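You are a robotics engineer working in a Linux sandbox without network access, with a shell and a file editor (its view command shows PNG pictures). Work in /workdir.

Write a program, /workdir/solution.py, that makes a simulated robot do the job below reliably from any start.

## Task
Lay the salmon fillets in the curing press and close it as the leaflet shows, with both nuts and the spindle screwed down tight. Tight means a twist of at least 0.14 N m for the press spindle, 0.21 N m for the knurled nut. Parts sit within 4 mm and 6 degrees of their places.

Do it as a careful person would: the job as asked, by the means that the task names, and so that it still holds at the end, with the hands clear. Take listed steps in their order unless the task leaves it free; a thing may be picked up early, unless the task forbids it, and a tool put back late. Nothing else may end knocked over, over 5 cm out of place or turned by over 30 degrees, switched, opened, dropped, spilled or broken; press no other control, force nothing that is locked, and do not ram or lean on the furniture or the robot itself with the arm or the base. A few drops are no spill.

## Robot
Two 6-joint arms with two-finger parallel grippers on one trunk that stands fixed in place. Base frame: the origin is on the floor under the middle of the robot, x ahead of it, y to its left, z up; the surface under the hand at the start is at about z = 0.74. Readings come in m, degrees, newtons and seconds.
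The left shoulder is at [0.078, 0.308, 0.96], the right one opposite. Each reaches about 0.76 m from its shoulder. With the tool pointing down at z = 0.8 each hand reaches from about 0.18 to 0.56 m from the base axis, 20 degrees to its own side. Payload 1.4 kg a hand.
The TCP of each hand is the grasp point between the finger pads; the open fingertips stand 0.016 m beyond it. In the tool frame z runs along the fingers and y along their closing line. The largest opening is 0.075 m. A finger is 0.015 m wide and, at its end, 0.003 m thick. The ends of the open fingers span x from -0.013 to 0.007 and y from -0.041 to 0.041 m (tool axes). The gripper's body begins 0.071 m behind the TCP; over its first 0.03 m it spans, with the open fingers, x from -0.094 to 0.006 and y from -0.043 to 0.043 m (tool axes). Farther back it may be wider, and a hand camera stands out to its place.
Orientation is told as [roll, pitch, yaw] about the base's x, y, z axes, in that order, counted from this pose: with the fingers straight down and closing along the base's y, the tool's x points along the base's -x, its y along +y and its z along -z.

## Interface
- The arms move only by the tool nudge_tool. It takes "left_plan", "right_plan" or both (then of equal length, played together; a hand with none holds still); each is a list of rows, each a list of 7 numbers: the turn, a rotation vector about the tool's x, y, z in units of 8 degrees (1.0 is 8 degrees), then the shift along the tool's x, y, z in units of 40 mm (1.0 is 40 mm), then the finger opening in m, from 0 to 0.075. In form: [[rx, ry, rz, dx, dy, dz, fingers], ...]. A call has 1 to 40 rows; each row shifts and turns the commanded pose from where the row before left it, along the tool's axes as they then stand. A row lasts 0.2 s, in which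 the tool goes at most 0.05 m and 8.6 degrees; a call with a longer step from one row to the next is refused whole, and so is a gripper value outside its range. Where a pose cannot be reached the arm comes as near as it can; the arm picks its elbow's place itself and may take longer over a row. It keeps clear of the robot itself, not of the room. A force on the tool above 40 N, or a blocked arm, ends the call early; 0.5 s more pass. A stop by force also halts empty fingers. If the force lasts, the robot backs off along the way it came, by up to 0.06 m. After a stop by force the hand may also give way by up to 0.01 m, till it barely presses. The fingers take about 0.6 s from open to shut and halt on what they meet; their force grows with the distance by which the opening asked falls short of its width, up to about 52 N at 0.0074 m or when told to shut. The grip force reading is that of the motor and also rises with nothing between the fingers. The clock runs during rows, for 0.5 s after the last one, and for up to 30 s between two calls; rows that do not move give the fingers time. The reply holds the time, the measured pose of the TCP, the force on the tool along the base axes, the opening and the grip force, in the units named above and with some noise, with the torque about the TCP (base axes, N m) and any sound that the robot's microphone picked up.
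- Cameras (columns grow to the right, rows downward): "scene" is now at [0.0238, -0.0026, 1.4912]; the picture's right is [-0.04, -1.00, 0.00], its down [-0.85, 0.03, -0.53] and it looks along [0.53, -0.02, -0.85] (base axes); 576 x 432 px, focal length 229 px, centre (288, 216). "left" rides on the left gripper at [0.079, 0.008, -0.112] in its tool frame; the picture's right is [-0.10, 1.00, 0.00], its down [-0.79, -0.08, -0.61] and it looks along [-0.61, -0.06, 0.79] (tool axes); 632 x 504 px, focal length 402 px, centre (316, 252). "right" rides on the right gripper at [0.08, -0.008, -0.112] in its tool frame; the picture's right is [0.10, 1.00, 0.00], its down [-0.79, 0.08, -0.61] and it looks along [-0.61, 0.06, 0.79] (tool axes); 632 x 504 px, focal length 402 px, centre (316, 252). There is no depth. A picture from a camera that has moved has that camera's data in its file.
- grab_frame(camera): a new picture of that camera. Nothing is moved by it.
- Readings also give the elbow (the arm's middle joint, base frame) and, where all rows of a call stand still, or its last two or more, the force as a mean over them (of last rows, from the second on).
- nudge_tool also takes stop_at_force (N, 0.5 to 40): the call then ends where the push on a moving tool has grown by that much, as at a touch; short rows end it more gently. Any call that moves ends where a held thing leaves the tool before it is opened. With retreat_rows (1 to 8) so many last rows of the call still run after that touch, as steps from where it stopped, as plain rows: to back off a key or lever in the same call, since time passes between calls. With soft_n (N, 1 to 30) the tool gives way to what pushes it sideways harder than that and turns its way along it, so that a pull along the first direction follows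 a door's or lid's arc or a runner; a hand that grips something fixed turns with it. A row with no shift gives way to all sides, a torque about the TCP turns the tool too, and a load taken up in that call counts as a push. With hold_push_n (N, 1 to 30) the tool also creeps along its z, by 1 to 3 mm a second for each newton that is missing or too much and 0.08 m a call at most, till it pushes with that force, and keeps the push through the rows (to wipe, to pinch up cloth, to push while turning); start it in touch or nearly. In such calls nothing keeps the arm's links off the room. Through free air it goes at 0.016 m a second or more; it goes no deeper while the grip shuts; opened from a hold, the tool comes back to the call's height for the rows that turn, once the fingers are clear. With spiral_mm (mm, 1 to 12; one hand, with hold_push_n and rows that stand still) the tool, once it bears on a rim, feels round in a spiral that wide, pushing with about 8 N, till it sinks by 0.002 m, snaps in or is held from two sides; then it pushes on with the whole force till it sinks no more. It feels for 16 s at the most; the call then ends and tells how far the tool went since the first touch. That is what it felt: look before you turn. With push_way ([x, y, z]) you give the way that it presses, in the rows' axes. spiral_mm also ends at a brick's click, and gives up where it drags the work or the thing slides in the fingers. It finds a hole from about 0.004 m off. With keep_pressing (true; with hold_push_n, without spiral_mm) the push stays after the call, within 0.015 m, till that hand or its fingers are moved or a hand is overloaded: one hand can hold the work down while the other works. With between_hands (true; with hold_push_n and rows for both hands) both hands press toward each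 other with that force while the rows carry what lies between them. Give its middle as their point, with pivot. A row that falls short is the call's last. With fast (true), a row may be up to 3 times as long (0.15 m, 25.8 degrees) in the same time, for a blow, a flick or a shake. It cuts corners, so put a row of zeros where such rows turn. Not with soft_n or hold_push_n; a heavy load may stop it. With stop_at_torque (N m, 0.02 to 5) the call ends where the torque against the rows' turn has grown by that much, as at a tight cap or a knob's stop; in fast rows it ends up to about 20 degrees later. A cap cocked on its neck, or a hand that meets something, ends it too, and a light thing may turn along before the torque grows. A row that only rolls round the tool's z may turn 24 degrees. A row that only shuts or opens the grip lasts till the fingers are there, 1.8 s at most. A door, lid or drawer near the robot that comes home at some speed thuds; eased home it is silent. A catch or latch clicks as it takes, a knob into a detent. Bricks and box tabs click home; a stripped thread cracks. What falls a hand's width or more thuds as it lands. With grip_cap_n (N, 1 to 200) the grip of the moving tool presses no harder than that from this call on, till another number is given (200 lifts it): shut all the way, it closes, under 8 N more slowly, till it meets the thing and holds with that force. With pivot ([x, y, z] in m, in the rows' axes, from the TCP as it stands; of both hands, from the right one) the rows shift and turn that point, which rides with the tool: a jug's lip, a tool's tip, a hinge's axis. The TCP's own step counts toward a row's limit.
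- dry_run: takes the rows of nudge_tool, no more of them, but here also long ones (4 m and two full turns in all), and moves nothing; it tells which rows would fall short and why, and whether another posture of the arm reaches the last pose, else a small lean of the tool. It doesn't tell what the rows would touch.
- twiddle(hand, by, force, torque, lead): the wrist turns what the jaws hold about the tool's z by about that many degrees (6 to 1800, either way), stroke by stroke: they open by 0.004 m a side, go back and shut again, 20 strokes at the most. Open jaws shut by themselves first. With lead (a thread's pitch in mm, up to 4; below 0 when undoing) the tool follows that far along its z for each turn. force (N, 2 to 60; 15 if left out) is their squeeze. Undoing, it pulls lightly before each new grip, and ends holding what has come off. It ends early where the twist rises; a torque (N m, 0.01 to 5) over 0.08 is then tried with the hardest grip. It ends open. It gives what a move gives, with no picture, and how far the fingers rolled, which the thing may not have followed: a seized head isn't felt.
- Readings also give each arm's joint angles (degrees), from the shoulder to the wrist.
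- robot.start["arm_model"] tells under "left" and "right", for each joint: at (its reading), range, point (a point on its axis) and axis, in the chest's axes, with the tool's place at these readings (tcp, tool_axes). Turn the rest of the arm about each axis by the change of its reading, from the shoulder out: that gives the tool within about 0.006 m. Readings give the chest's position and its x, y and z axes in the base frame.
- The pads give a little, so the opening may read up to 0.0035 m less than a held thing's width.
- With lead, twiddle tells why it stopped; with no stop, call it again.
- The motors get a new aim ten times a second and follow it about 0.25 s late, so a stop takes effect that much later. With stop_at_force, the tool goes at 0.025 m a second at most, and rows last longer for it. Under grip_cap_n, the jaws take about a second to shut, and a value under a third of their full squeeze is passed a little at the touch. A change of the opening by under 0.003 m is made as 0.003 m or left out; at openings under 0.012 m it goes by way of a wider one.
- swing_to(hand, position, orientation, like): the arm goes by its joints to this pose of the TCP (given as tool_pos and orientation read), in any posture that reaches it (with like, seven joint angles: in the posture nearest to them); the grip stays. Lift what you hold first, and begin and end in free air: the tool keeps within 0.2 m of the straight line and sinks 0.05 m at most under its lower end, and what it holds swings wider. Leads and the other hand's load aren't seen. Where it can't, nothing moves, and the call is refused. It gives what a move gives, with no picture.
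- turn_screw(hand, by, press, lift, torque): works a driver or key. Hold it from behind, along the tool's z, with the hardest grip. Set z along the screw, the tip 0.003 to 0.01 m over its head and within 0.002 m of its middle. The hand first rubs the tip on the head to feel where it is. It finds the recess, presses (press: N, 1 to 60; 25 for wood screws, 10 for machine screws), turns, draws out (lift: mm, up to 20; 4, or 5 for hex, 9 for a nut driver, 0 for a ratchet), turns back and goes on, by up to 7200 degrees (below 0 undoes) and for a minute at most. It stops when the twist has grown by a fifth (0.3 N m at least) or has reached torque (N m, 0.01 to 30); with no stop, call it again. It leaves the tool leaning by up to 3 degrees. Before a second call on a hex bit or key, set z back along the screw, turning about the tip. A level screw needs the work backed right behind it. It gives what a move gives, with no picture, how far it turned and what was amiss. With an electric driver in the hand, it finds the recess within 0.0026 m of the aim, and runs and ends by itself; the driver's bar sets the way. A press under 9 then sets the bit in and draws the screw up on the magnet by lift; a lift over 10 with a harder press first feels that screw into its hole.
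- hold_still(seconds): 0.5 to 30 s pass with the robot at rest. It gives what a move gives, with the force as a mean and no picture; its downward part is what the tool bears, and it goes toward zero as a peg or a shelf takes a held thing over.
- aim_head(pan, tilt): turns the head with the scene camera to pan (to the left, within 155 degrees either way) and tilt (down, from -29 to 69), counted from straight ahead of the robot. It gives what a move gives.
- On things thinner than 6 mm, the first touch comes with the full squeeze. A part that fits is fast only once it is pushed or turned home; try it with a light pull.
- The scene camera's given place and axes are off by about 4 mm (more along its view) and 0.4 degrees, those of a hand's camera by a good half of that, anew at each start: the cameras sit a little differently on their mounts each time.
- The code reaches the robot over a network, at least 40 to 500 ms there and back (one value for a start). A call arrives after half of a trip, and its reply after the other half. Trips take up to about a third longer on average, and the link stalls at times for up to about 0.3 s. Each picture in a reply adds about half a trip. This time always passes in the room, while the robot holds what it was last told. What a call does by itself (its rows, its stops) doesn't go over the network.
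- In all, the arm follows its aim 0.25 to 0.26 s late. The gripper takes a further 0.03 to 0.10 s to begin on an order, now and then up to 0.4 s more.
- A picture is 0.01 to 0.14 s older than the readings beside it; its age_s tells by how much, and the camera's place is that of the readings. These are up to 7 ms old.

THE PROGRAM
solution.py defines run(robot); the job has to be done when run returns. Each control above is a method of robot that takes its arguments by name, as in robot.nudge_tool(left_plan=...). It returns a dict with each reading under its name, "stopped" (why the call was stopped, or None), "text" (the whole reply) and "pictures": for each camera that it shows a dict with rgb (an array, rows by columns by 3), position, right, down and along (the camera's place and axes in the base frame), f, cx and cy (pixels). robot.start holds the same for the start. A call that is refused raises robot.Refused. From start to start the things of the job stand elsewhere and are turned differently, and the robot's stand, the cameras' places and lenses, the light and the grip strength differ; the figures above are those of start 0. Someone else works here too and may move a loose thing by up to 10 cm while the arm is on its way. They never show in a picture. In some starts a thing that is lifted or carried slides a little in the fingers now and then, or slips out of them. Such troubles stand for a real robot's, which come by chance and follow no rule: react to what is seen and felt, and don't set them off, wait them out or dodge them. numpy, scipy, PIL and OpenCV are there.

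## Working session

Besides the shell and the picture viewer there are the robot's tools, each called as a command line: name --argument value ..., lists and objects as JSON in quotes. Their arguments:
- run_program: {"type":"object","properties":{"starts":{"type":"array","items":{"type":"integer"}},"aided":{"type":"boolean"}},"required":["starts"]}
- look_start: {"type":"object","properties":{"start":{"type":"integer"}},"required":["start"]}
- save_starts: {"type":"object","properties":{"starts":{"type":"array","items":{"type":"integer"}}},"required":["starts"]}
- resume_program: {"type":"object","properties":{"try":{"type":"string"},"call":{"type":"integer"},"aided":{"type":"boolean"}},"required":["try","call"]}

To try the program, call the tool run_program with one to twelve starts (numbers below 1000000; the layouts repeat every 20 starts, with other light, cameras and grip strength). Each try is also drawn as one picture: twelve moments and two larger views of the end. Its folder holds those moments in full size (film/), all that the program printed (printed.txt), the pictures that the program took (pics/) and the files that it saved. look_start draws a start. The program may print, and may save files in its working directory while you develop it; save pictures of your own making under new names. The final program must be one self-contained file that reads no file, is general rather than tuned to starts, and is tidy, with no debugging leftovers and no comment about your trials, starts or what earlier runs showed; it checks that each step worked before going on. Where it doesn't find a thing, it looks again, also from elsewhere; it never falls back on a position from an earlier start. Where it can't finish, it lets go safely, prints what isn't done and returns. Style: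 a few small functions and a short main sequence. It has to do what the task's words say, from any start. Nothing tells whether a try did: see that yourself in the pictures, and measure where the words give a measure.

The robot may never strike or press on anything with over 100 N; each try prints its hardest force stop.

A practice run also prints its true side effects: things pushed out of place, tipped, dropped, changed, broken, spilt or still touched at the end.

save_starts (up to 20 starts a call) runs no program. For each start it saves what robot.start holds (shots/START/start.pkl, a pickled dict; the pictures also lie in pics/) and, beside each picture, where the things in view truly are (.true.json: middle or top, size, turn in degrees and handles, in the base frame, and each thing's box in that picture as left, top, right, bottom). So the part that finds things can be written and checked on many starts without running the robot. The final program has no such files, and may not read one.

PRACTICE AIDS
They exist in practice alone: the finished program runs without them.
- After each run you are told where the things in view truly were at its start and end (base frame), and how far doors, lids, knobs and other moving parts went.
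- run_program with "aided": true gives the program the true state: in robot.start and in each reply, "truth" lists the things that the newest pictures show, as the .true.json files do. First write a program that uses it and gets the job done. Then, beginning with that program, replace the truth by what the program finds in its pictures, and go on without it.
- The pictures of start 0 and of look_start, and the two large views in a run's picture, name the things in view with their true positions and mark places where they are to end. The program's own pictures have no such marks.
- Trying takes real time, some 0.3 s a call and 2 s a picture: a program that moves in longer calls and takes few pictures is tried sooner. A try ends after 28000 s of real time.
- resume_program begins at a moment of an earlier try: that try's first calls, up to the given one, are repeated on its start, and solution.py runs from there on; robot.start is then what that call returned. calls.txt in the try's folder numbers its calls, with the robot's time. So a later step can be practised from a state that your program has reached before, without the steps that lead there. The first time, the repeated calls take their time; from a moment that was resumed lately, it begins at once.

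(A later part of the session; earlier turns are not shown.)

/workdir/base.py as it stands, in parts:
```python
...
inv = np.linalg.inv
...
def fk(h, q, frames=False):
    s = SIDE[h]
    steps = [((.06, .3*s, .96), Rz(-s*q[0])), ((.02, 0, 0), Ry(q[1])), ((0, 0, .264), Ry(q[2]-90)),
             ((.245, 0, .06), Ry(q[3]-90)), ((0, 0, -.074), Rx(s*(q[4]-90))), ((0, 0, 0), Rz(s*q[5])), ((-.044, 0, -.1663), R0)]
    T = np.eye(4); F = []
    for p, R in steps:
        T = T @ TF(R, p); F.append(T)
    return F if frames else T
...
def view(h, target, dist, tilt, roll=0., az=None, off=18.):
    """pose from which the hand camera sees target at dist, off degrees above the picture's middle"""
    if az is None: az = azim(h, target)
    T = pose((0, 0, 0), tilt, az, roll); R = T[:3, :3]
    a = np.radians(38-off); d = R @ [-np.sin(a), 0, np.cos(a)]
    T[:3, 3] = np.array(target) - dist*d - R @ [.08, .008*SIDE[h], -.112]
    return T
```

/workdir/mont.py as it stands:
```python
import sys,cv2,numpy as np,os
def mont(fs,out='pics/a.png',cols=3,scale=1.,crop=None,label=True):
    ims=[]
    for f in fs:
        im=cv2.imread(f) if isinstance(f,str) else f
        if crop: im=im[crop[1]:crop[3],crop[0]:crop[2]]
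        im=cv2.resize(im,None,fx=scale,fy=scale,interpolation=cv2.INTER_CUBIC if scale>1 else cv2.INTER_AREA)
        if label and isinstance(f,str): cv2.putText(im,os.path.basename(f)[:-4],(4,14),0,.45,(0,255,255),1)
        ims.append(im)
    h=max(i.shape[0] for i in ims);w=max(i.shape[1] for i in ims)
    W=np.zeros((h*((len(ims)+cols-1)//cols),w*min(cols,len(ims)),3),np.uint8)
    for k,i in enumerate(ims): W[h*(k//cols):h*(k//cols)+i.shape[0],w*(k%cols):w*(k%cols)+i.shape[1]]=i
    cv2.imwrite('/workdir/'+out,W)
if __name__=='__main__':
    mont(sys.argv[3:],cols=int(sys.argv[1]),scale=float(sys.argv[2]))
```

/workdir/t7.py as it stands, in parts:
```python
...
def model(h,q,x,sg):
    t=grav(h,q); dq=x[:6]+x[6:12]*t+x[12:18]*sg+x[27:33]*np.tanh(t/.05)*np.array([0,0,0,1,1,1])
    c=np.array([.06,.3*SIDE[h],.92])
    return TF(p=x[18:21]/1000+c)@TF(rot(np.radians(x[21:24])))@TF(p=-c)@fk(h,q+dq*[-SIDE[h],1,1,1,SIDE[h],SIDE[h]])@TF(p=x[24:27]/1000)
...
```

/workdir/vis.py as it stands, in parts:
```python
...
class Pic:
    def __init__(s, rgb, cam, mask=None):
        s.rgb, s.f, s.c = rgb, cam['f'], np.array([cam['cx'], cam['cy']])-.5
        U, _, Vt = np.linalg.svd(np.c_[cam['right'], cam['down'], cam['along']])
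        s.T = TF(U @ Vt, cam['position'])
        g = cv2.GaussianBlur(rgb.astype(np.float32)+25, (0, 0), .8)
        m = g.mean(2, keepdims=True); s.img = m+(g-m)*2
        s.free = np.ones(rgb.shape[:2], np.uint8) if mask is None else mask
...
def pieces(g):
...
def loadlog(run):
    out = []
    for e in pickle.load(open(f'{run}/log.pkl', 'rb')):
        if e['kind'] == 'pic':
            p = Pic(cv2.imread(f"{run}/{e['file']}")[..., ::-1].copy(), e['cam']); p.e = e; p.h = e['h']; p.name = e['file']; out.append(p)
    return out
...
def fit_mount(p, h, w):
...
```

View /workdir/pics/a.png

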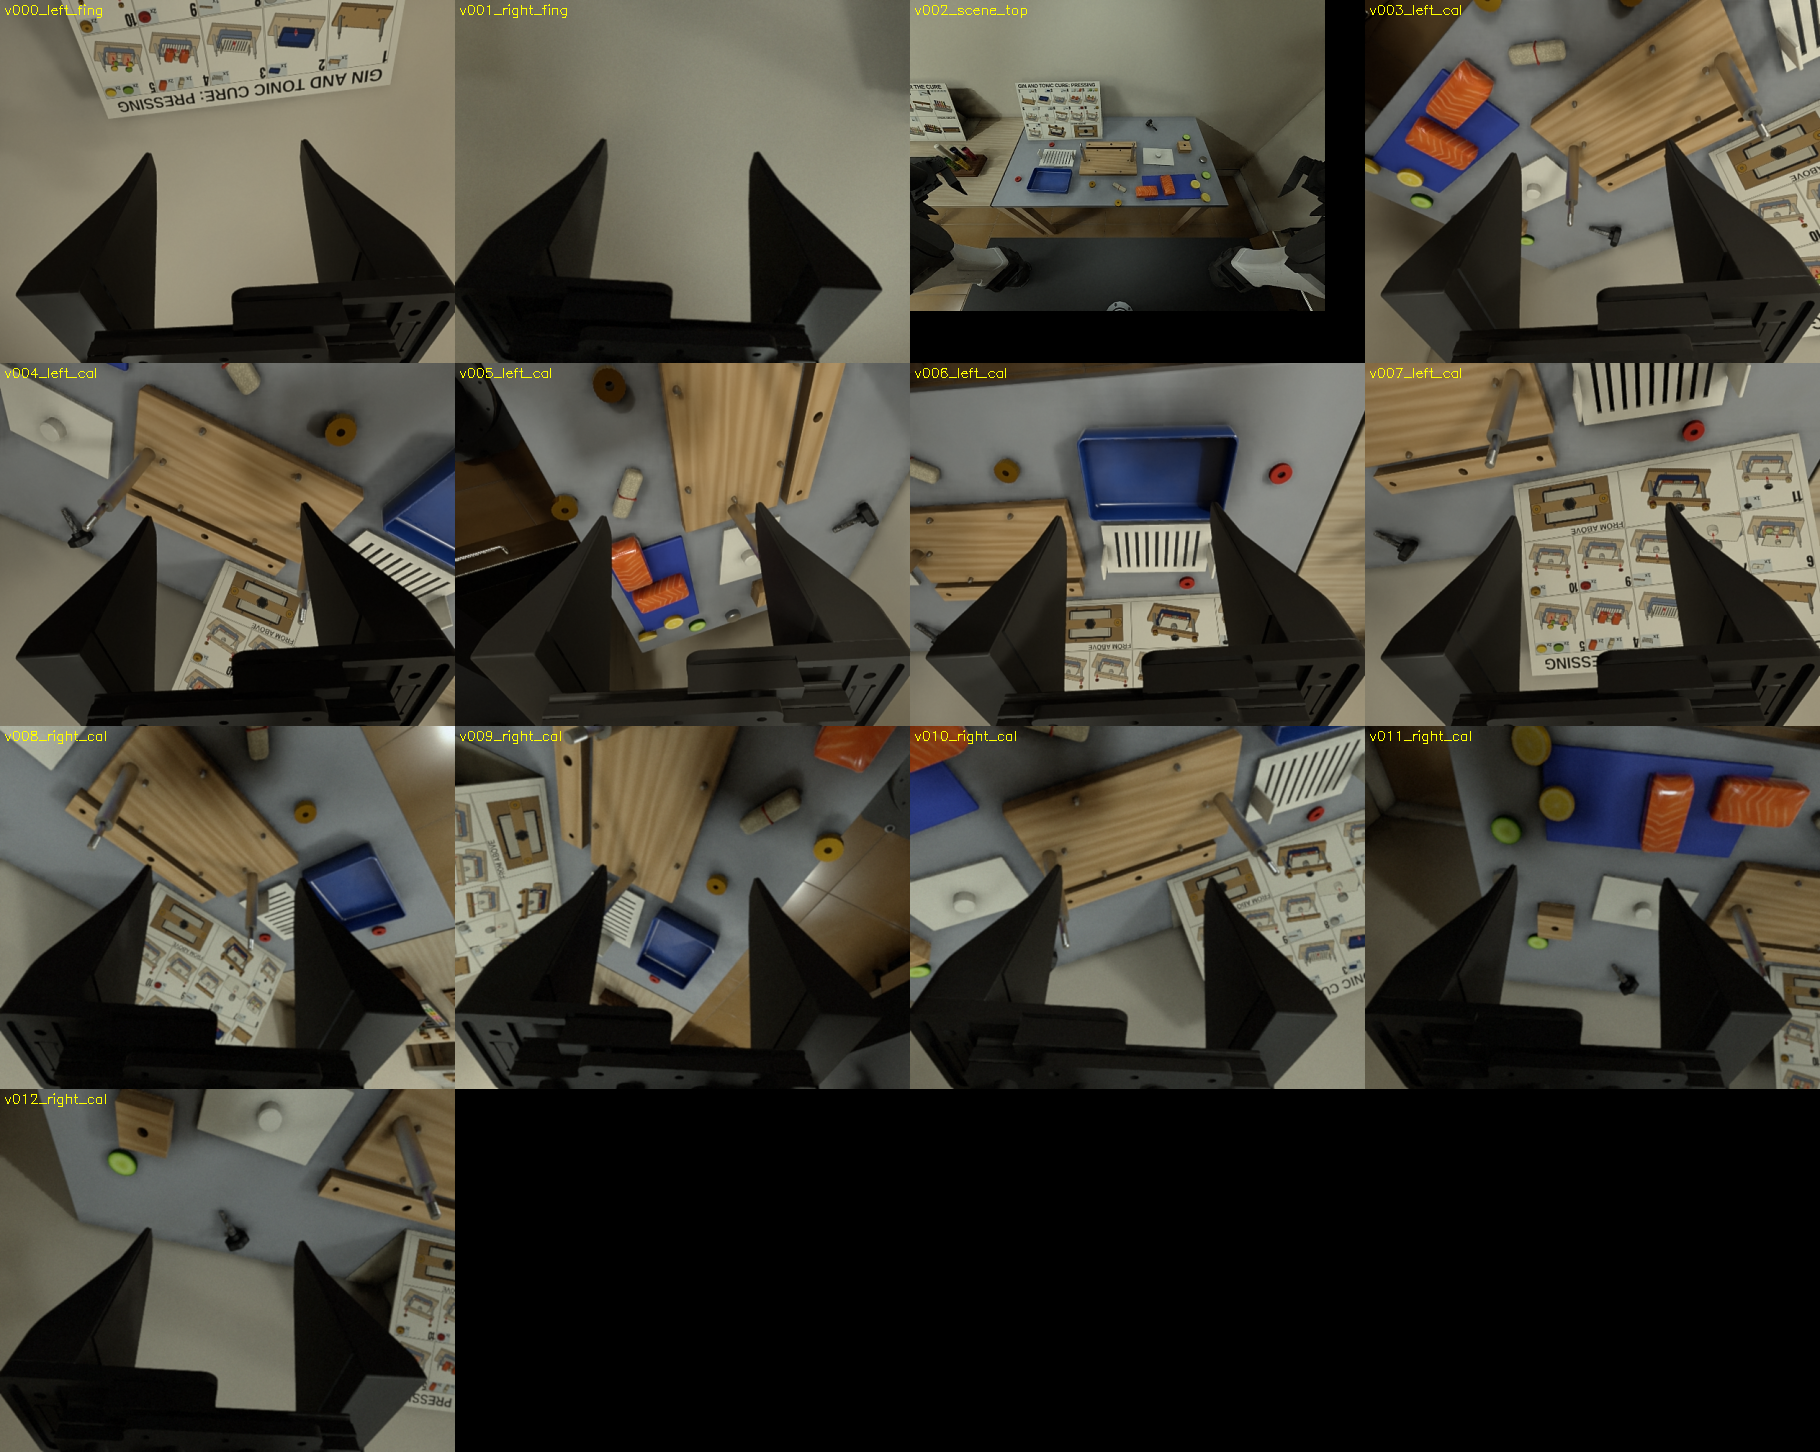

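```bash
mkdir -p /workdir/src && cd /workdir && cat > src/a_geom.py <<'E'
"""Packs the curing press as its leaflet shows and screws it down.

Every part has a small solid model. Its outline is fitted in the pictures, and one Kalman filter keeps the
parts' poses together with the arms' own errors. Grips and paths are chosen by reach and clearance.
Poses are 4x4 matrices in the base frame, lengths are metres (mm in the tables) and angles degrees.
"""
import itertools

import cv2
import numpy as np
from numpy.linalg import inv, norm, solve
from scipy.spatial.transform import Rotation

TABLE = .74
UP = np.array([0, 0, 1.])
DOWNWARD = np.diag([-1., 1., -1., 1.])


class Trouble(Exception):
    """A step did not work."""


# ---------------------------------------------------------------- poses

def frame(R=np.eye(3), p=(0, 0, 0)):
    T = np.eye(4)
    T[:3, :3], T[:3, 3] = R, p
    return T


def shift(x=0., y=0., z=0.):
    return frame(p=(x, y, z))


def spin(axis, degrees):
    T = np.eye(4)
    i, j = {'x': (1, 2), 'y': (2, 0), 'z': (0, 1)}[axis]
    T[i, i] = T[j, j] = np.cos(np.radians(degrees))
    T[j, i] = np.sin(np.radians(degrees))
    T[i, j] = -T[j, i]
    return T


def twist(x):
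    """The pose for a shift x[:3] and a rotation vector x[3:] in radians."""
    return frame(cv2.Rodrigues(np.array(x[3:], float))[0], x[:3])


def untwist(T):
    return np.r_[T[:3, 3], Rotation.from_matrix(T[:3, :3]).as_rotvec()]


def adjoint(T):
    R = T[:3, :3]
    return np.block([[R, np.cross(T[:3, 3], R.T).T], [0 * R, R]])


def apply(T, points):
    return np.asarray(points) @ T[:3, :3].T + T[:3, 3]


def heading(v):
    return np.degrees(np.arctan2(v[1], v[0]))


def wrap(degrees, period=360):
    return (degrees + period / 2) % period - period / 2


def lean(T):
    return np.degrees(np.arccos(np.clip(T[2, 2], -1, 1)))


def level(T, z):
    """T set flat at the height z."""
    return shift(T[0, 3], T[1, 3], z) @ spin('z', heading(T[:3, 0]))


def between(A, B, steps):
    """Even steps from A, left out, to B."""
    x = untwist(inv(A) @ B)
    return [A @ twist(x * i / steps) for i in range(1, steps + 1)]


def hand_pose(p, azimuth, tilt, roll=0.):
    """The tool at p, leaning from straight down by tilt toward the azimuth, and rolled about itself."""
    return shift(*p) @ spin('z', azimuth) @ spin('y', -tilt) @ spin('z', roll) @ DOWNWARD


def spread(mm, degrees):
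    """Standard deviations of a pose."""
    return np.r_[np.ones(3) * mm / 1000, np.radians(np.ones(3) * degrees)]


# ---------------------------------------------------------------- models of the parts

def slab(a, b, z0, z1, marks, r=0., x=0., y=0.):
    """An a by b prism with corners rounded by r. Its marks: s solid, t top rim, b bottom rim, v sides,
    h rim of a hole, o outline only, with all edges rounded by r."""
    return np.array([x, y, a / 2, b / 2, r, z0, z1]) / 1000, marks


def drum(d, z0, z1, marks, x=0., y=0.):
    return slab(d, d, z0, z1, marks, d / 2, x, y)


def contour(x, y, a, b, r):
    arc = np.linspace(0, np.pi / 2, 8 if r else 1)
    corners = np.array([[1, 1], [-1, 1], [-1, -1], [1, -1]]) * [a - r, b - r] + [x, y]
    points = np.vstack([c + r * np.c_[np.cos(arc + k * np.pi / 2), np.sin(arc + k * np.pi / 2)]
                        for k, c in enumerate(corners)])
    return points[norm(points - np.roll(points, 1, 0), axis=1) > 1e-6]


def edges_of(size, marks):
    """Rows of point, direction, the two faces' normals, whether it shows only as an outline, and its radius."""
    x, y, a, b, r, z0, z1 = size
    radius = r if 'o' in marks else 0.
    ring = contour(x, y, a - radius, b - radius, r - radius)
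    z0, z1 = z0 + radius, z1 - radius
    sides = np.roll(ring, -1, 0) - ring
    normals = np.c_[sides[:, 1], -sides[:, 0], 0 * sides[:, 0]] / norm(sides, axis=1)[:, None]
    lines = []
    for p, side, n, before in zip(ring, sides, normals, np.roll(normals, 1, 0)):
        if 't' in marks or 'h' in marks:
            lines.append((np.r_[p, z1], np.r_[side, 0], UP, UP if 'h' in marks else n, radius > 0))
        if 'b' in marks:
            lines.append((np.r_[p, z0], np.r_[side, 0], -UP, n, radius > 0))
        if 'v' in marks:
            lines.append((np.r_[p, z0], UP * (z1 - z0), before, n, r > 0))
    return [np.r_[p + d * (i + .5) / count, d / norm(d), n1, n2, smooth, radius]
            for p, d, n1, n2, smooth in lines for count in [max(1, round(norm(d) / .002))] for i in range(count)]


def faces_of(size):
    """The planes that bound a solid, with a sphere round it."""
    x, y, a, b, r, z0, z1 = size
    angles = np.arange(0, 2 * np.pi, np.pi / (10 if r else 2))
    n = np.c_[np.cos(angles), np.sin(angles), 0 * angles]
    offsets = n[:, :2] @ [x, y] + abs(n[:, :2]) @ [a - r, b - r] + r
    return (np.vstack([n, UP, -UP]), np.r_[offsets, z1, -z0],
            np.array([x, y, (z0 + z1) / 2]), norm([a, b, (z1 - z0) / 2]))


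def skin_of(size, step):
    """Points on a solid's top, bottom and sides."""
    x, y, a, b, r, z0, z1 = size
    axes = [np.linspace(lo, hi, 2 + int((hi - lo) / step)) for lo, hi in ((-a, a), (-b, b), (z0, z1))]
    points = np.array(list(itertools.product(*axes)))
    points = points[(abs(points[:, 0]) == a) | (abs(points[:, 1]) == b) | np.isin(points[:, 2], (z0, z1))]
    core = np.clip(points[:, :2], [r - a, r - b], [a - r, b - r])
    out = points[:, :2] - core
    points[:, :2] = core + out * np.minimum(1, r / (norm(out, axis=1, keepdims=True) + 1e-9)) + [x, y]
    return points


class Kind:
    """A sort of part: its model, its colour and the ways in which it can lie on the table."""

    def __init__(self, name, colour, pieces, period=180, rests=(np.eye(4),)):
        self.name, self.colour, self.period, self.rests = name, colour, period, rests
        self.body = pieces[0][0]
        self.height = max(size[6] for size, _ in pieces)
        self.edges = np.array([row for piece in pieces for row in edges_of(*piece)])
        self.solids = np.array([size for size, marks in pieces if 's' in marks])
        self.faces = [faces_of(size) for size in self.solids]
        self.radius = max(norm(centre) + r for _, _, centre, r in self.faces)
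        self.skin = np.vstack([skin_of(size, max(.01, self.radius / 15)) for size in self.solids])

    def distance(self, points):
        """Signed distance of points in the part's frame from the part."""
        x, y, a, b, r, z0, z1 = self.solids.T[:, :, None]
        dx, dy = abs(points[:, 0] - x) - a + r, abs(points[:, 1] - y) - b + r
        flat = np.hypot(np.maximum(dx, 0), np.maximum(dy, 0)) + np.minimum(np.maximum(dx, dy), 0) - r
        dz = np.maximum(points[:, 2] - z1, z0 - points[:, 2])
        return (np.hypot(np.maximum(flat, 0), np.maximum(dz, 0)) + np.minimum(np.maximum(flat, dz), 0)).min(0)

    def hides(self, eye, points):
        """Which points the part hides from the eye, all in the part's frame."""
        hidden = np.zeros(len(points), bool)
        length = norm(points - eye, axis=1)
        rays = (points - eye) / length[:, None]
        for normals, offsets, centre, radius in self.faces:
            k = np.flatnonzero(norm(centre - eye) ** 2 - (rays @ (centre - eye)) ** 2 < radius ** 2)
            slope = rays[k] @ normals.T + 1e-12
            t = (offsets - .0003 - normals @ eye) / slope
            enter, leave = np.where(slope < 0, t, 0).max(1), np.where(slope > 0, t, 9).min(1)
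            hidden[k] |= enter < np.minimum(leave, length[k] - .0005)
        return hidden


ENDS = (-1, 1)
STUD_X = 118
BASE = Kind('press base', 'wood', [
    slab(280, 150, 4.5, 22.5, 'stbv'),
    *(drum(17.6, 22.5, 128.3, 'stbv', s * STUD_X) for s in ENDS),
    *(drum(7.7, 128.3, 161, 'sv', s * STUD_X) for s in ENDS),
    *(drum(7, 22.5, 29.5, 'sbv', s * x, y) for s in ENDS for x, y in ((97.6, 0), (60, 64.6), (60, -64.6)))])
DISH = Kind('curing dish', 'blue', [
    slab(184, 118, 0, 36, 'tv', 11), slab(179, 113, 0, 36, 'h', 8.5), slab(184, 118, 0, 2.5, 's', 11),
    *(slab(174, 2.5, 0, 36, 's', y=s * 57.75) for s in ENDS),
    *(slab(2.5, 108, 0, 36, 's', x=s * 90.75) for s in ENDS)])
RACK = Kind('drain rack', 'white', [
    slab(172, 106, 0, 8.3, 'st'), *(slab(5, 79, 0, 8.3, 'h', x=16 * i) for i in range(-4, 5)),
    *(slab(3, 32, 8.3, 58, 'stv', x=s * 84.2) for s in ENDS)])
SACHET = Kind('juniper sachet', 'linen', [slab(70, 22, 0, 18, 'stbvo', 7)])
FILLET = Kind('salmon fillet', 'salmon', [slab(94, 47, 0, 26, 'stbvo', 4)])
LEMON = Kind('lemon slice', 'yellow', [drum(41.5, 0, 10, 'stbv')], 0)
CUCUMBER = Kind('cucumber slice', 'green', [drum(41.5, 0, 10, 'stbv')], 0)
PLATE = Kind('press plate', 'white', [slab(156, 104, 0, 7, 'stbv'), drum(27.5, 7, 26, 'stbv')])
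CAP = Kind('thrust cap', 'steel', [drum(37, 0, 16, 'stbv')], 0)
BEAM = Kind('press beam', 'wood', [
    slab(272, 38, 0, 20, 'stbv'), drum(12, 0, 20, 'h'), *(drum(8.5, 0, 20, 'h', s * STUD_X) for s in ENDS)])
COLLAR = Kind('collar', 'red', [drum(28, 0, 9, 'stbv'), drum(8.3, 0, 9, 'h')], 0)
NUT = Kind('knurled nut', 'brass', [drum(30, 0, 16, 'stbv'), drum(8, 0, 16, 'h')], 0)
LYING = shift(-.06, 0, .0058) @ spin('y', 74)
SPINDLE = Kind('press spindle', 'black', [
    drum(47, 62, 75, 'stbv'), drum(20, 52, 62, 'sbv'), drum(12, 0, 52, 'sbv')], 0, (LYING, np.eye(4)))
STAND = Kind('spindle stand', 'wood', [slab(60, 60, 0, 45, 'stbv'), drum(13, 0, 45, 'h')], 90)
BOARD = Kind('cutting board', 'blue', [slab(255, 130, 0, 8, 'st', 3)])
LEAFLET = Kind('leaflet', 'white', [slab(297, 420, -4, 0, 'st', x=148.5)], 360, (spin('y', -60),))
E
cat > src/b_see.py <<'E'


# ---------------------------------------------------------------- what is believed, and how surely

class Belief:
    """The joint covariance of everything that is estimated. Each node corrects itself by a slice of the state."""

    def __init__(self):
        self.nodes, self.cov = [], np.zeros((0, 0))

    def add(self, node, sigma):
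        node.at = np.arange(len(sigma)) + len(self.cov)
        self.cov = np.pad(self.cov, (0, len(sigma)))
        self.nodes.append(node)
        self.loosen(node.at, sigma)

    def loosen(self, at, sigma, keep=0.):
        """Keeps only a share of what is known about these states."""
        self.cov[at] *= keep
        self.cov[:, at] *= keep
        self.cov[at, at] += (1 - keep ** 2) * np.square(sigma)

    def fuse(self, H, info, evidence):
        gain = self.cov @ H.T @ inv(np.eye(6) + info @ H @ self.cov @ H.T)
        step = gain @ evidence
        for node in self.nodes:
            node.correct(step[node.at])
        self.cov -= gain @ info @ H @ self.cov
        self.cov = (self.cov + self.cov.T) / 2


class Thing:
    """A part. While an arm holds it, its place counts from that arm's tool."""

    def __init__(self, kind, place):
        self.kind, self.place, self.holder = kind, place, None

    @property
    def pose(self):
        return self.holder.tool @ self.place if self.holder else self.place

    def correct(self, step):
        self.place = self.place @ twist(step)


class Head:
    """The scene camera."""
    SIGMA = spread((4, 4, 7), .4)

    def __init__(self):
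        self.name, self.error, self.told, self.white = 'scene', np.zeros(6), np.eye(4), None

    @property
    def camera(self):
        return self.told @ twist(self.error)

    def take_place(self, told):
        self.told = told

    def sensitivity(self):
        return adjoint(self.camera)

    def correct(self, step):
        self.error += step


# ---------------------------------------------------------------- pictures

class View:
    """A picture, with the arm or head that took it."""

    def __init__(self, picture, owner):
        self.rgb, self.owner = picture['rgb'], owner
        self.f, self.centre = picture['f'], np.array([picture['cx'], picture['cy']]) - .5
        U, _, V = np.linalg.svd(np.c_[picture['right'], picture['down'], picture['along']])
        owner.take_place(frame(U @ V, picture['position']))
        smooth = cv2.GaussianBlur(self.rgb.astype(np.float32) + 25, (0, 0), .8)
        grey = smooth.mean(2, keepdims=True)
        self.image = grey + 2 * (smooth - grey)
        gx, gy = (cv2.Sobel(self.image, cv2.CV_32F, *o, scale=.125) / grey for o in ((1, 0), (0, 1)))
        xx, xy, yy = (gx * gx).mean(2), (gx * gy).mean(2), (gy * gy).mean(2)
        size = np.sqrt(xx + yy) + 1e-6
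        self.grain = np.dstack([xx - yy, 2 * xy]) / (size * (size + .03))[..., None]
        self.free = np.pad(np.ones(np.array(grey.shape[:2]) - 6, np.uint8), 3)

    def pixels(self, points):
        """Where points in the camera's frame show."""
        return points[..., :2] / np.maximum(points[..., 2:], .01) * self.f + self.centre

    def sample(self, image, pixels):
        x, y = (np.clip(np.round(pixels[..., i]).astype(int), 0, image.shape[1 - i] - 1) for i in (0, 1))
        return image[y, x]

    def cover(self, points):
        """Masks a convex body, given in the camera's frame."""
        hull = cv2.convexHull(np.round(self.pixels(points)).astype(np.int32))
        cv2.fillConvexPoly(self.free, hull, 0)
        cv2.polylines(self.free, [hull], True, 0, 6)

    def visible(self, points, things):
        """Which points of the room are in plain view."""
        camera = self.owner.camera
        local = apply(inv(camera), points)
        k = np.flatnonzero((local[:, 2] > .03) & (self.sample(self.free, self.pixels(local)) > 0))
        for thing in things:
            if len(k):
                back = inv(thing.pose)
                k = k[~thing.kind.hides(apply(back, camera[:3, 3]), apply(back, points[k]))]
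        return k

    def outline(self, thing, things):
        """The thing's edge points in view and their directions, in its own frame."""
        pose, rows = thing.pose, thing.kind.edges
        C = inv(self.owner.camera) @ pose
        points, along, n1, n2 = (rows[:, i:i + 3] for i in (0, 3, 6, 9))
        rays = inv(C)[:3, 3] - points
        first, second = (rays * n1).sum(1) > 0, (rays * n2).sum(1) > 0
        out = np.cross(along, rays)
        out *= (np.sign((out * (n1 + n2)).sum(1)) * rows[:, 13] / (norm(out, axis=1) + 1e-9))[:, None]
        k = np.flatnonzero(np.where(rows[:, 12] > 0, first != second, first | second))
        cells = np.round(self.pixels(apply(C, points[k])) / 2.5).astype(int) @ [1, 9999]
        k = k[np.unique(cells, return_index=True)[1]]
        solid = [t for t in things if t is not thing] + [thing] * (not rows[0, 13])
        k = k[self.visible(apply(pose, (points + out)[k]), solid)]
        return (points + out)[k], along[k]

    def project(self, points, along, C):
        """Pixels, normals, and how the edges move along their normals as the thing shifts and turns."""
        local = apply(C, points)
        pixels = self.pixels(local)
        tangent = self.pixels(local + 1e-4 * along @ C[:3, :3].T) - pixels
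        n = tangent[:, ::-1] * [1, -1] / (norm(tangent, axis=1, keepdims=True) + 1e-9)
        g = self.f / local[:, 2:] * np.c_[n, -(n * local[:, :2]).sum(1) / local[:, 2]] @ C[:3, :3]
        return pixels, n, np.c_[g, np.cross(points, g)]

    def edges(self, pixels, n, reach):
        """The offset along n to the likeliest edge, and its contrast."""
        d = np.arange(-reach - 1, reach + 1.01, .5)
        line = pixels[:, None] + n[:, None] * d[:, None]
        profile = sum(cv2.remap(self.image, (line + o * n[:, None, ::-1] * [1, -1]).astype(np.float32), None,
                                cv2.INTER_LINEAR, borderMode=cv2.BORDER_REPLICATE) for o in (-1, 0, 1))
        slope = np.sqrt(((profile[:, 2:] - profile[:, :-2]) ** 2).mean(2))
        peak = (slope[:, 1:-1] >= slope[:, 2:]) & (slope[:, 1:-1] > slope[:, :-2])
        contrast = peak * slope[:, 1:-1] / profile[:, 2:-2].mean(2)
        i, j = np.arange(len(n)), (np.sqrt(contrast) * np.exp(-(d[2:-2] / reach) ** 2)).argmax(1)
        a, b, c = slope[i, j], slope[i, j + 1], slope[i, j + 2]
        offset = d[j + 2] + .25 * (a - c) / np.minimum(a - 2 * b + c, -1e-9) * peak[i, j]
        return offset, contrast[i, j] * self.sample(self.free, pixels)

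    def slide(self, points, along, C, cov, reach):
        """Tries likely poses and shifts in the picture; gives the pixels where the outline lies best on edges."""
        grain = cv2.GaussianBlur(self.grain * self.free[..., None], (0, 0), .8 + reach / 40)
        grain = np.pad(grain, ((reach, reach), (reach, reach), (0, 0)))
        middle = self.pixels(apply(C, points)).mean(0)
        far = np.hypot(*np.ogrid[-reach:reach + 1, -reach:reach + 1]) / reach
        draws = np.random.default_rng(0).multivariate_normal(np.zeros(6), cov, min(reach, 40), check_valid='ignore')
        best = (-np.inf, None)
        for error in [np.zeros(6), *draws]:
            pixels, n, _ = self.project(points, along, C @ twist(error))
            pixels += middle - pixels.mean(0)
            k = np.flatnonzero(self.sample(self.free, pixels))[::1 + len(n) // 150]
            score = np.zeros(far.shape)
            for (x, y), (a, b) in zip(np.round(pixels[k]).astype(int), n[k]):
                score += grain[y:y + 2 * reach + 1, x:x + 2 * reach + 1] @ np.float32([a * a - b * b, 2 * a * b])
            score = score / (len(k) + 1) - .06 * far ** 2
            if score.max() > best[0]:
                best = score.max(), pixels + np.unravel_index(score.argmax(), score.shape)[::-1] - reach
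        return best[1]

    def fit(self, points, along, C, cov):
        """Fits an outline whose pose C is off by cov. Gives the error of C, the fit's information matrix and
        evidence vector, and the share of the outline that lies on edges."""
        prior, error = inv(cov), np.zeros(6)
        J = self.project(points, along, C)[2]
        doubt = np.sqrt(((J @ cov) * J).sum(1).max())
        if doubt > 1.2:
            goal = self.slide(points, along, C, cov, int(min(3 * doubt + 2, 90)))
            for _ in range(3):
                pixels, n, J = self.project(points, along, C @ twist(error))
                error += solve(J.T @ J + prior, J.T @ ((goal - pixels) * n).sum(1) - prior @ error)
        for reach in (8, 8, 6, 5, 4, 3, 3, 2, 2)[0 if doubt > 12 else 3 if doubt > 3 else 5:]:
            pixels, n, J = self.project(points, along, C @ twist(error))
            offset, contrast = self.edges(pixels, n, reach)
            weight = np.minimum(contrast / .06, 1) ** 2 / (1 + (offset / (.4 * reach)) ** 2) ** 2
            info = J.T @ (J * weight[:, None])
            evidence = J.T @ (weight * offset) + info @ error
            error = solve(info + prior, evidence)
        return error, info, evidence, np.mean(np.minimum(contrast / .03, 1) ** 2 * (abs(offset) < 1.2))
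E
cat > src/c_arm.py <<'E'


# ---------------------------------------------------------------- the arms

JOINT_RANGE = np.array([[-148, -88, 2, -88, 2, -118.], [173, 118, 175, 88, 178, 118.]])
MOUNTS = {'left': twist([.08, .0089, -.1116, -.4961, -.5473, 1.6017]),
          'right': twist([.0798, -.0078, -.1115, -.5331, -.4835, 1.4154])}
OPEN = .075
FINGER_Z = np.array([16, 12, 6, 0, -8, -20, -32, -44, -56, -71.])
FINGER_THICK = np.array([2.75, 3.5, 4.5, 5.6, 6.9, 11.2, 16.3, 21.2, 25.8, 30])
FINGER_BACK = np.array([-3, -7.6, -13.4, -18.5, -25.5, -36.3, -47.5, -58, -72, -92])


def finger(width, side):
    """The four corners of each section of a finger, in the tool's frame."""
    inner = .15 + np.maximum(0, -FINGER_Z) * .065
    corners = ((6.8, FINGER_THICK), (6.8, inner), (FINGER_BACK, inner), (FINGER_BACK, .7 * inner + .3 * FINGER_THICK))
    return np.stack([np.c_[x + 0 * y, side * (y + 500 * width), FINGER_Z] for x, y in corners], 1) / 1000


class Chain:
    """An arm's kinematics, with the errors between what its motors read and where its hand is:
    joint offsets, sag under its weight, a shift and turn of the whole arm, and a rest that fades as it moves."""
    REST = spread(.7, .17)
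    SIGMA = np.r_[np.radians([.7, .7, .7, 3, 3, 3]), np.radians([.1, .15, .7, 1]), spread(9, .6), REST]

    def __init__(self, name):
        self.name, self.side, self.white = name, 1 if name == 'left' else -1, None
        self.error, self.mount = np.zeros(len(self.SIGMA)), MOUNTS[name]
        self.shoulder = np.array([.06, .3 * self.side, .96])
        self.q = np.zeros(6)

    def links(self, q):
        s = self.side
        steps = (shift(*self.shoulder) @ spin('z', -s * q[0]), shift(.02) @ spin('y', q[1]),
                 shift(z=.264) @ spin('y', q[2] - 90), shift(.245, 0, .06) @ spin('y', q[3] - 90),
                 shift(z=-.074) @ spin('x', s * (q[4] - 90)), spin('z', s * q[5]), shift(-.044, 0, -.1663) @ DOWNWARD)
        return np.array(list(itertools.accumulate(steps, np.matmul)))

    def axes(self, links):
        """Each joint's motion as a twist about the origin, in columns."""
        a = links[range(6), :3, [2, 1, 1, 1, 0, 2]] * np.array([-1, 1, 1, 1, 1, 1])[:, None]
        a[[0, 4, 5]] *= self.side
        return np.c_[np.cross(links[:6, :3, 3], a), a].T

    def solve(self, T):
        """The joint angles that read as T, and the reach to spare."""
        wrist = apply(T, [.044 * -1, 0, -.1663]) - self.shoulder
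        azimuth = heading(wrist)
        M = spin('z', -azimuth) @ T @ DOWNWARD
        pitch, yaw, roll = np.arctan2(M[0, 2], M[2, 2]), -np.arcsin(M[1, 2]), np.arctan2(M[1, 0], M[1, 1])
        out, up = norm(wrist[:2]) - .02 + .074 * np.sin(pitch), wrist[2] + .074 * np.cos(pitch)
        upper, fore, span = .264, np.hypot(.245, .06), np.hypot(out, up)
        bend = np.arccos(np.clip((span ** 2 - upper ** 2 - fore ** 2) / (2 * upper * fore), -1, 1))
        q1 = np.arctan2(out, up) - np.arctan2(fore * np.sin(bend), upper + fore * np.cos(bend))
        q2 = bend + np.arctan2(.06, .245)
        q = np.degrees([0, q1, q2, pitch + np.pi - q1 - q2, np.pi / 2 + self.side * yaw, self.side * roll])
        q[0] = -self.side * azimuth
        return q, upper + fore - span

    def weight(self, q):
        """The torque of the arm's weight on the shoulder, elbow and first two wrist joints."""
        links = self.links(q)
        p = links[:, :3, 3]
        centres = np.array([(p[1] + p[2]) / 2, (p[2] + p[3]) / 2, (p[3] + p[4]) / 2, p[4] * .55 + p[6] * .45])
        forces = np.outer([1.3, 1, .45, 1.1], -9.8 * UP)
        loads = np.cumsum(np.c_[forces, np.cross(centres, forces)][::-1], 0)[::-1]
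        return (self.axes(links)[:, 1:5].T * loads).sum(1)

    def slack(self, q):
        return np.degrees(self.error[:6] + np.r_[0, self.error[6:10] * self.weight(q), 0])

    def stance(self):
        return shift(*self.shoulder) @ twist(self.error[10:16]) @ shift(*-self.shoulder)

    def true_pose(self, q):
        return self.stance() @ self.links(q + self.slack(q))[6] @ twist(self.error[16:])

    def joints(self, T):
        """The readings at which the tool truly is at T, or None if it cannot get there."""
        q, spare = self.solve(inv(self.stance()) @ T @ twist(-self.error[16:]))
        if spare < .002:
            return None
        q = q - self.slack(q - np.degrees(self.error[:6]))
        return q if q[2] > 22 and (q > JOINT_RANGE[0] + 2).all() and (q < JOINT_RANGE[1] - 2).all() else None

    @property
    def tool(self):
        return self.true_pose(self.q)

    @property
    def camera(self):
        return self.tool @ self.mount

    def take_place(self, told):
        self.q = self.solve(told @ inv(MOUNTS[self.name]))[0]

    def sensitivity(self):
        axes = self.axes(self.links(self.q + self.slack(self.q)))
        return np.c_[axes, axes[:, 1:5] * self.weight(self.q), adjoint(shift(*self.shoulder)), adjoint(self.tool)]

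    def correct(self, step):
        self.error += step

    def mask_hand(self, view, width):
        back = inv(self.mount)
        for side in ENDS:
            sections = apply(back, finger(width, side))
            for pair in zip(sections, sections[1:]):
                view.cover(np.vstack(pair))
        view.cover(apply(back, [(.006, y, z) for y in (-.1, .1) for z in (-.0625, -.13)]))

    def find_mount(self, view):
        """Where the camera truly sits, from the open fingers in its picture."""
        lines = [line for side in ENDS for f in [finger(OPEN, side)] for line in (f[:-1, 0], f[1:-2, 2], f[0, :2])]
        points = np.array([a + (b - a) * t for line in lines for a, b in zip(line, line[1:]) for t in np.arange(.06, 1, .125)])
        along = np.repeat([(b - a) / norm(b - a) for line in lines for a, b in zip(line, line[1:])], 8, 0)
        C = inv(MOUNTS[self.name])
        k = view.pixels(apply(C, points))[:, 1] < 365
        A = adjoint(MOUNTS[self.name])
        error, _, _, match = view.fit(points[k], along[k], C, A @ np.diag(spread(2.2, .1) ** 2) @ A.T)
        self.mount = inv(C @ twist(error))
        return match
E
sed -i 's/\[.044 \* -1, 0, -.1663\]/[-.044, 0, -.1663]/' src/c_arm.py
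cat > lib.py <<'E'
import os,sys,pickle,json,glob,time
for f in sorted(glob.glob('/workdir/src/*.py')): exec(compile(open(f).read(),f,'exec'))
np.set_printoptions(precision=3,suppress=True,linewidth=170)
from mont import mont
E
python3 - <<'E'
from lib import *
import base as B, vis as V
for h in ('left','right'):
    c=Chain(h); q=np.array([20,30,60,50,70,40.])
    print(abs(c.links(q)[6]-B.fk(h,q)).max(), c.solve(c.links(q)[6]), c.weight(q))
    c.error[:]=np.random.randn(22)*c.SIGMA*.7; c.q=q; T=c.tool; print(c.joints(T))
    J=c.sensitivity(); e=c.error.copy(); Jn=[]
    for i in range(22):
        c.error=e.copy(); c.error[i]+=1e-5; Jn.append(untwist(c.tool@inv(T))/1e-5)
    print(abs(np.array(Jn).T-J).max(0))
for s in (0,1,2,5,6,9,12,13,14,17):
    L=[e for e in pickle.load(open(f'runs/007_start{s}/log.pkl','rb')) if e['kind']=='pic']; P=V.loadlog(f'runs/007_start{s}')
    for e,p in zip(L[:2],P):
        c=Chain(e['h']); t=time.time(); v=View(dict(e['cam'],rgb=p.rgb),c); m=c.find_mount(v)
        print(s,e['h'],round(m,2),untwist(inv(MOUNTS[c.name])@c.mount)*1000,untwist(inv(MOUNTS[c.name])@V.fit_mount(p,c.name,.075))*1000,round(time.time()-t,2))
E
```

```text
0.0 (array([20., 30., 60., 50., 70., 40.]), np.float64(0.04143823302656208)) [10.0111  5.8716  0.9495  0.3101]
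[19.9999 29.9992 60.0001 49.9983 70.0041 39.9999]
[0.0073 0.0071 0.0084 0.01   0.0099 0.0086 0.0706 0.0494 0.0095 0.0031 0.     0.     0.     0.0069 0.0044 0.0036 0.002  0.0024 0.0009 0.0011 0.0013 0.0005]
0.0 (array([20., 30., 60., 50., 70., 40.]), np.float64(0.04143823302656208)) [10.0111  5.8716  0.9495  0.3101]
[20.0001 29.9998 60.0001 50.0096 70.0009 40.0001]
[0.0109 0.0075 0.0087 0.0092 0.0077 0.0104 0.0751 0.051  0.0087 0.0024 0.     0.     0.     0.0054 0.0097 0.0054 0.0017 0.0019 0.0006 0.0008 0.0009 0.0003]
0 left 0.97 [-0.7439 -1.8373 -2.4088  2.9352  0.1684  0.4549] [-0.7211 -2.0479 -2.3474  1.5439 -0.0194  0.1876] 0.12
0 right 0.98 [-3.5937 -2.9127  3.0969  2.509  -1.0892 -2.289 ] [-3.5659 -3.0244  2.9832  1.3348 -1.0589 -1.293 ] 0.12
1 left 0.96 [-2.1283 -0.0317  2.2685  3.0901 -0.5683 -0.618 ] [-2.123  -0.2115  2.2198  1.4989 -0.5507 -0.4031] 0.12
1 right 0.98 [-0.5561  2.3665 -0.327   1.6451 -0.0697  0.5057] [-0.5678  2.2281 -0.307   0.6781 -0.0264  0.328 ] 0.11
2 left 0.98 [0.513  0.0449 0.5389 2.164  0.5197 1.1431] [ 0.534  -0.0972  0.5252  1.0491  0.3033  0.5699] 0.12
2 right 0.97 [-0.2376  1.28   -0.8598  1.0422  0.4798  1.4436] [-0.2258  1.182  -0.8266  0.4163  0.2988  0.9521] 0.12
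5 left 0.97 [ 0.2257 -0.9683 -3.9655  2.6082 -0.361  -0.6466] [ 0.2117 -1.1793 -3.8513  1.356  -0.2192 -0.4409] 0.12
5 right 0.97 [-1.6774  2.1554 -1.4541  0.3766 -0.0733  0.4058] [-1.6687  2.0842 -1.395   0.052  -0.1373  0.3009] 0.12
6 left 0.95 [-0.3734 -1.4832  1.5927  3.1617 -0.1229 -0.1056] [-0.375  -1.6631  1.5555  1.6356 -0.0995 -0.0727] 0.12
6 right 0.98 [ 1.0733 -1.3257 -0.7164  2.4299  0.023  -0.122 ] [ 1.0511 -1.4689 -0.7048  1.3094  0.1638 -0.0104] 0.12
9 left 0.98 [-3.122  -0.1928  0.0655  1.5182 -1.3485 -1.986 ] [-3.1377 -0.305   0.0825  0.7397 -1.0821 -1.262 ] 0.11
9 right 0.95 [ 0.3914  1.5939 -2.1219  1.5024  0.9753  2.3799] [ 0.4255  1.4117 -2.0349  0.4909  0.5907  1.3675] 0.1
12 left 0.95 [-1.1005  0.8265  0.2351  1.6644 -0.3204 -0.8972] [-1.0854  0.7009  0.2519  0.7701 -0.3328 -0.5796] 0.11
12 right 0.97 [-1.4017 -3.326   4.301   2.8698 -0.1009  0.636 ] [-1.3974 -3.435   4.1812  1.5754 -0.1856  0.3696] 0.11
13 left 0.98 [-1.5276  1.4158 -4.4064  0.0269 -1.342  -2.7218] [-1.553   1.3323 -4.2773 -0.1914 -0.9863 -1.7468] 0.12
13 right 0.98 [-0.9086  0.8408  0.39    0.8584  0.1845 -0.2902] [-0.8718  0.7854  0.3771  0.404  -0.0264 -0.1084] 0.11
14 left 0.98 [-0.275  -1.6948  0.9349  1.3338 -0.7271 -1.6193] [-0.294  -1.7546  0.9011  0.7702 -0.5002 -1.1039] 0.12
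14 right 0.96 [ 0.3219 -3.1276 -0.0132  1.6687  0.3911  0.8184] [ 0.3299 -3.2011 -0.0266  1.0596  0.2745  0.5219] 0.11
17 left 0.98 [ 1.2448 -0.665  -0.6054  1.426  -0.548  -1.1521] [ 1.2087 -0.7429 -0.61    0.7993 -0.2394 -0.8307] 0.12
17 right 0.98 [-0.7284  2.8251 -1.2773 -0.9608 -0.0422  0.6937] [-0.7397  2.8276 -1.2232 -0.6985 -0.0017  0.4958] 0.11
```

```bash
cd /workdir && cat >> lib.py <<'E'
import base as B_
def pics(run):
    L=[e for e in pickle.load(open(f'{run}/log.pkl','rb')) if e['kind']=='pic']
    for e in L: e['cam']['rgb']=cv2.imread(f"{run}/{e['file']}")[...,::-1].copy()
    return L
def truth(L):
    out=[]
    for e in L:
        for t in (e.get('truth') or []):
            if not any(o['name']==t['name'] and np.allclose(o['centre'],t['centre'],atol=.003) for o in out): out.append(t)
    return out
def top(view,z=.748,res=.002,x=(.25,.95),y=(-.65,.65)):
    Y,X=np.meshgrid(np.arange(y[1],y[0],-res),np.arange(x[1],x[0],-res))
    u=view.pixels(apply(inv(view.owner.camera),np.dstack([X,Y,0*X+z]))).astype(np.float32)
    return cv2.remap(view.rgb[...,::-1],u[...,0],u[...,1],cv2.INTER_CUBIC)
def overlay(view,things,S=1,col=(0,255,0),im=None,only=None):
    if im is None: im=cv2.resize(view.rgb[...,::-1],None,fx=S,fy=S,interpolation=cv2.INTER_CUBIC)
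    for t in only or things:
        P,D=view.outline(t,things)
        for u in view.pixels(apply(inv(view.owner.camera)@t.pose,P)):
            x,y=np.round((u+.5)*S-.5).astype(int)
            if 0<=y<im.shape[0] and 0<=x<im.shape[1]: im[y,x]=col
    return im
STARTS=(0,1,2,5,6,9,12,13,14,17)
E
python3 - <<'E'
from lib import *
ims=[]
for s in STARTS[:6]:
    L=pics(f'runs/007_start{s}'); v=View(L[2]['cam'],Head()); ims.append(top(v,.74,.0016)); T=truth(L); print(s,len(T),[t['name'] for t in T if 'nut' in t['name']], {t['name'] for t in T}-{k.name for k in globals().values() if isinstance(k,Kind)})
print([t for t in T if 'spindle' in t['name']])
mont(ims,cols=2)
E
```

```text
0 18 ['knurled nut', 'knurled nut'] set()
1 16 [] set()
2 16 [] set()
5 19 ['knurled nut', 'knurled nut'] {'spindle block'}
6 18 ['knurled nut', 'knurled nut'] set()
9 16 [] set()
[{'name': 'press spindle', 'centre': [0.686, -0.28, 0.756], 'size': [0.048, 0.047, 0.075], 'yaw': 49.0, 'tilt': 74, 'foot_top_z': [0.723, 0.789]}]
```

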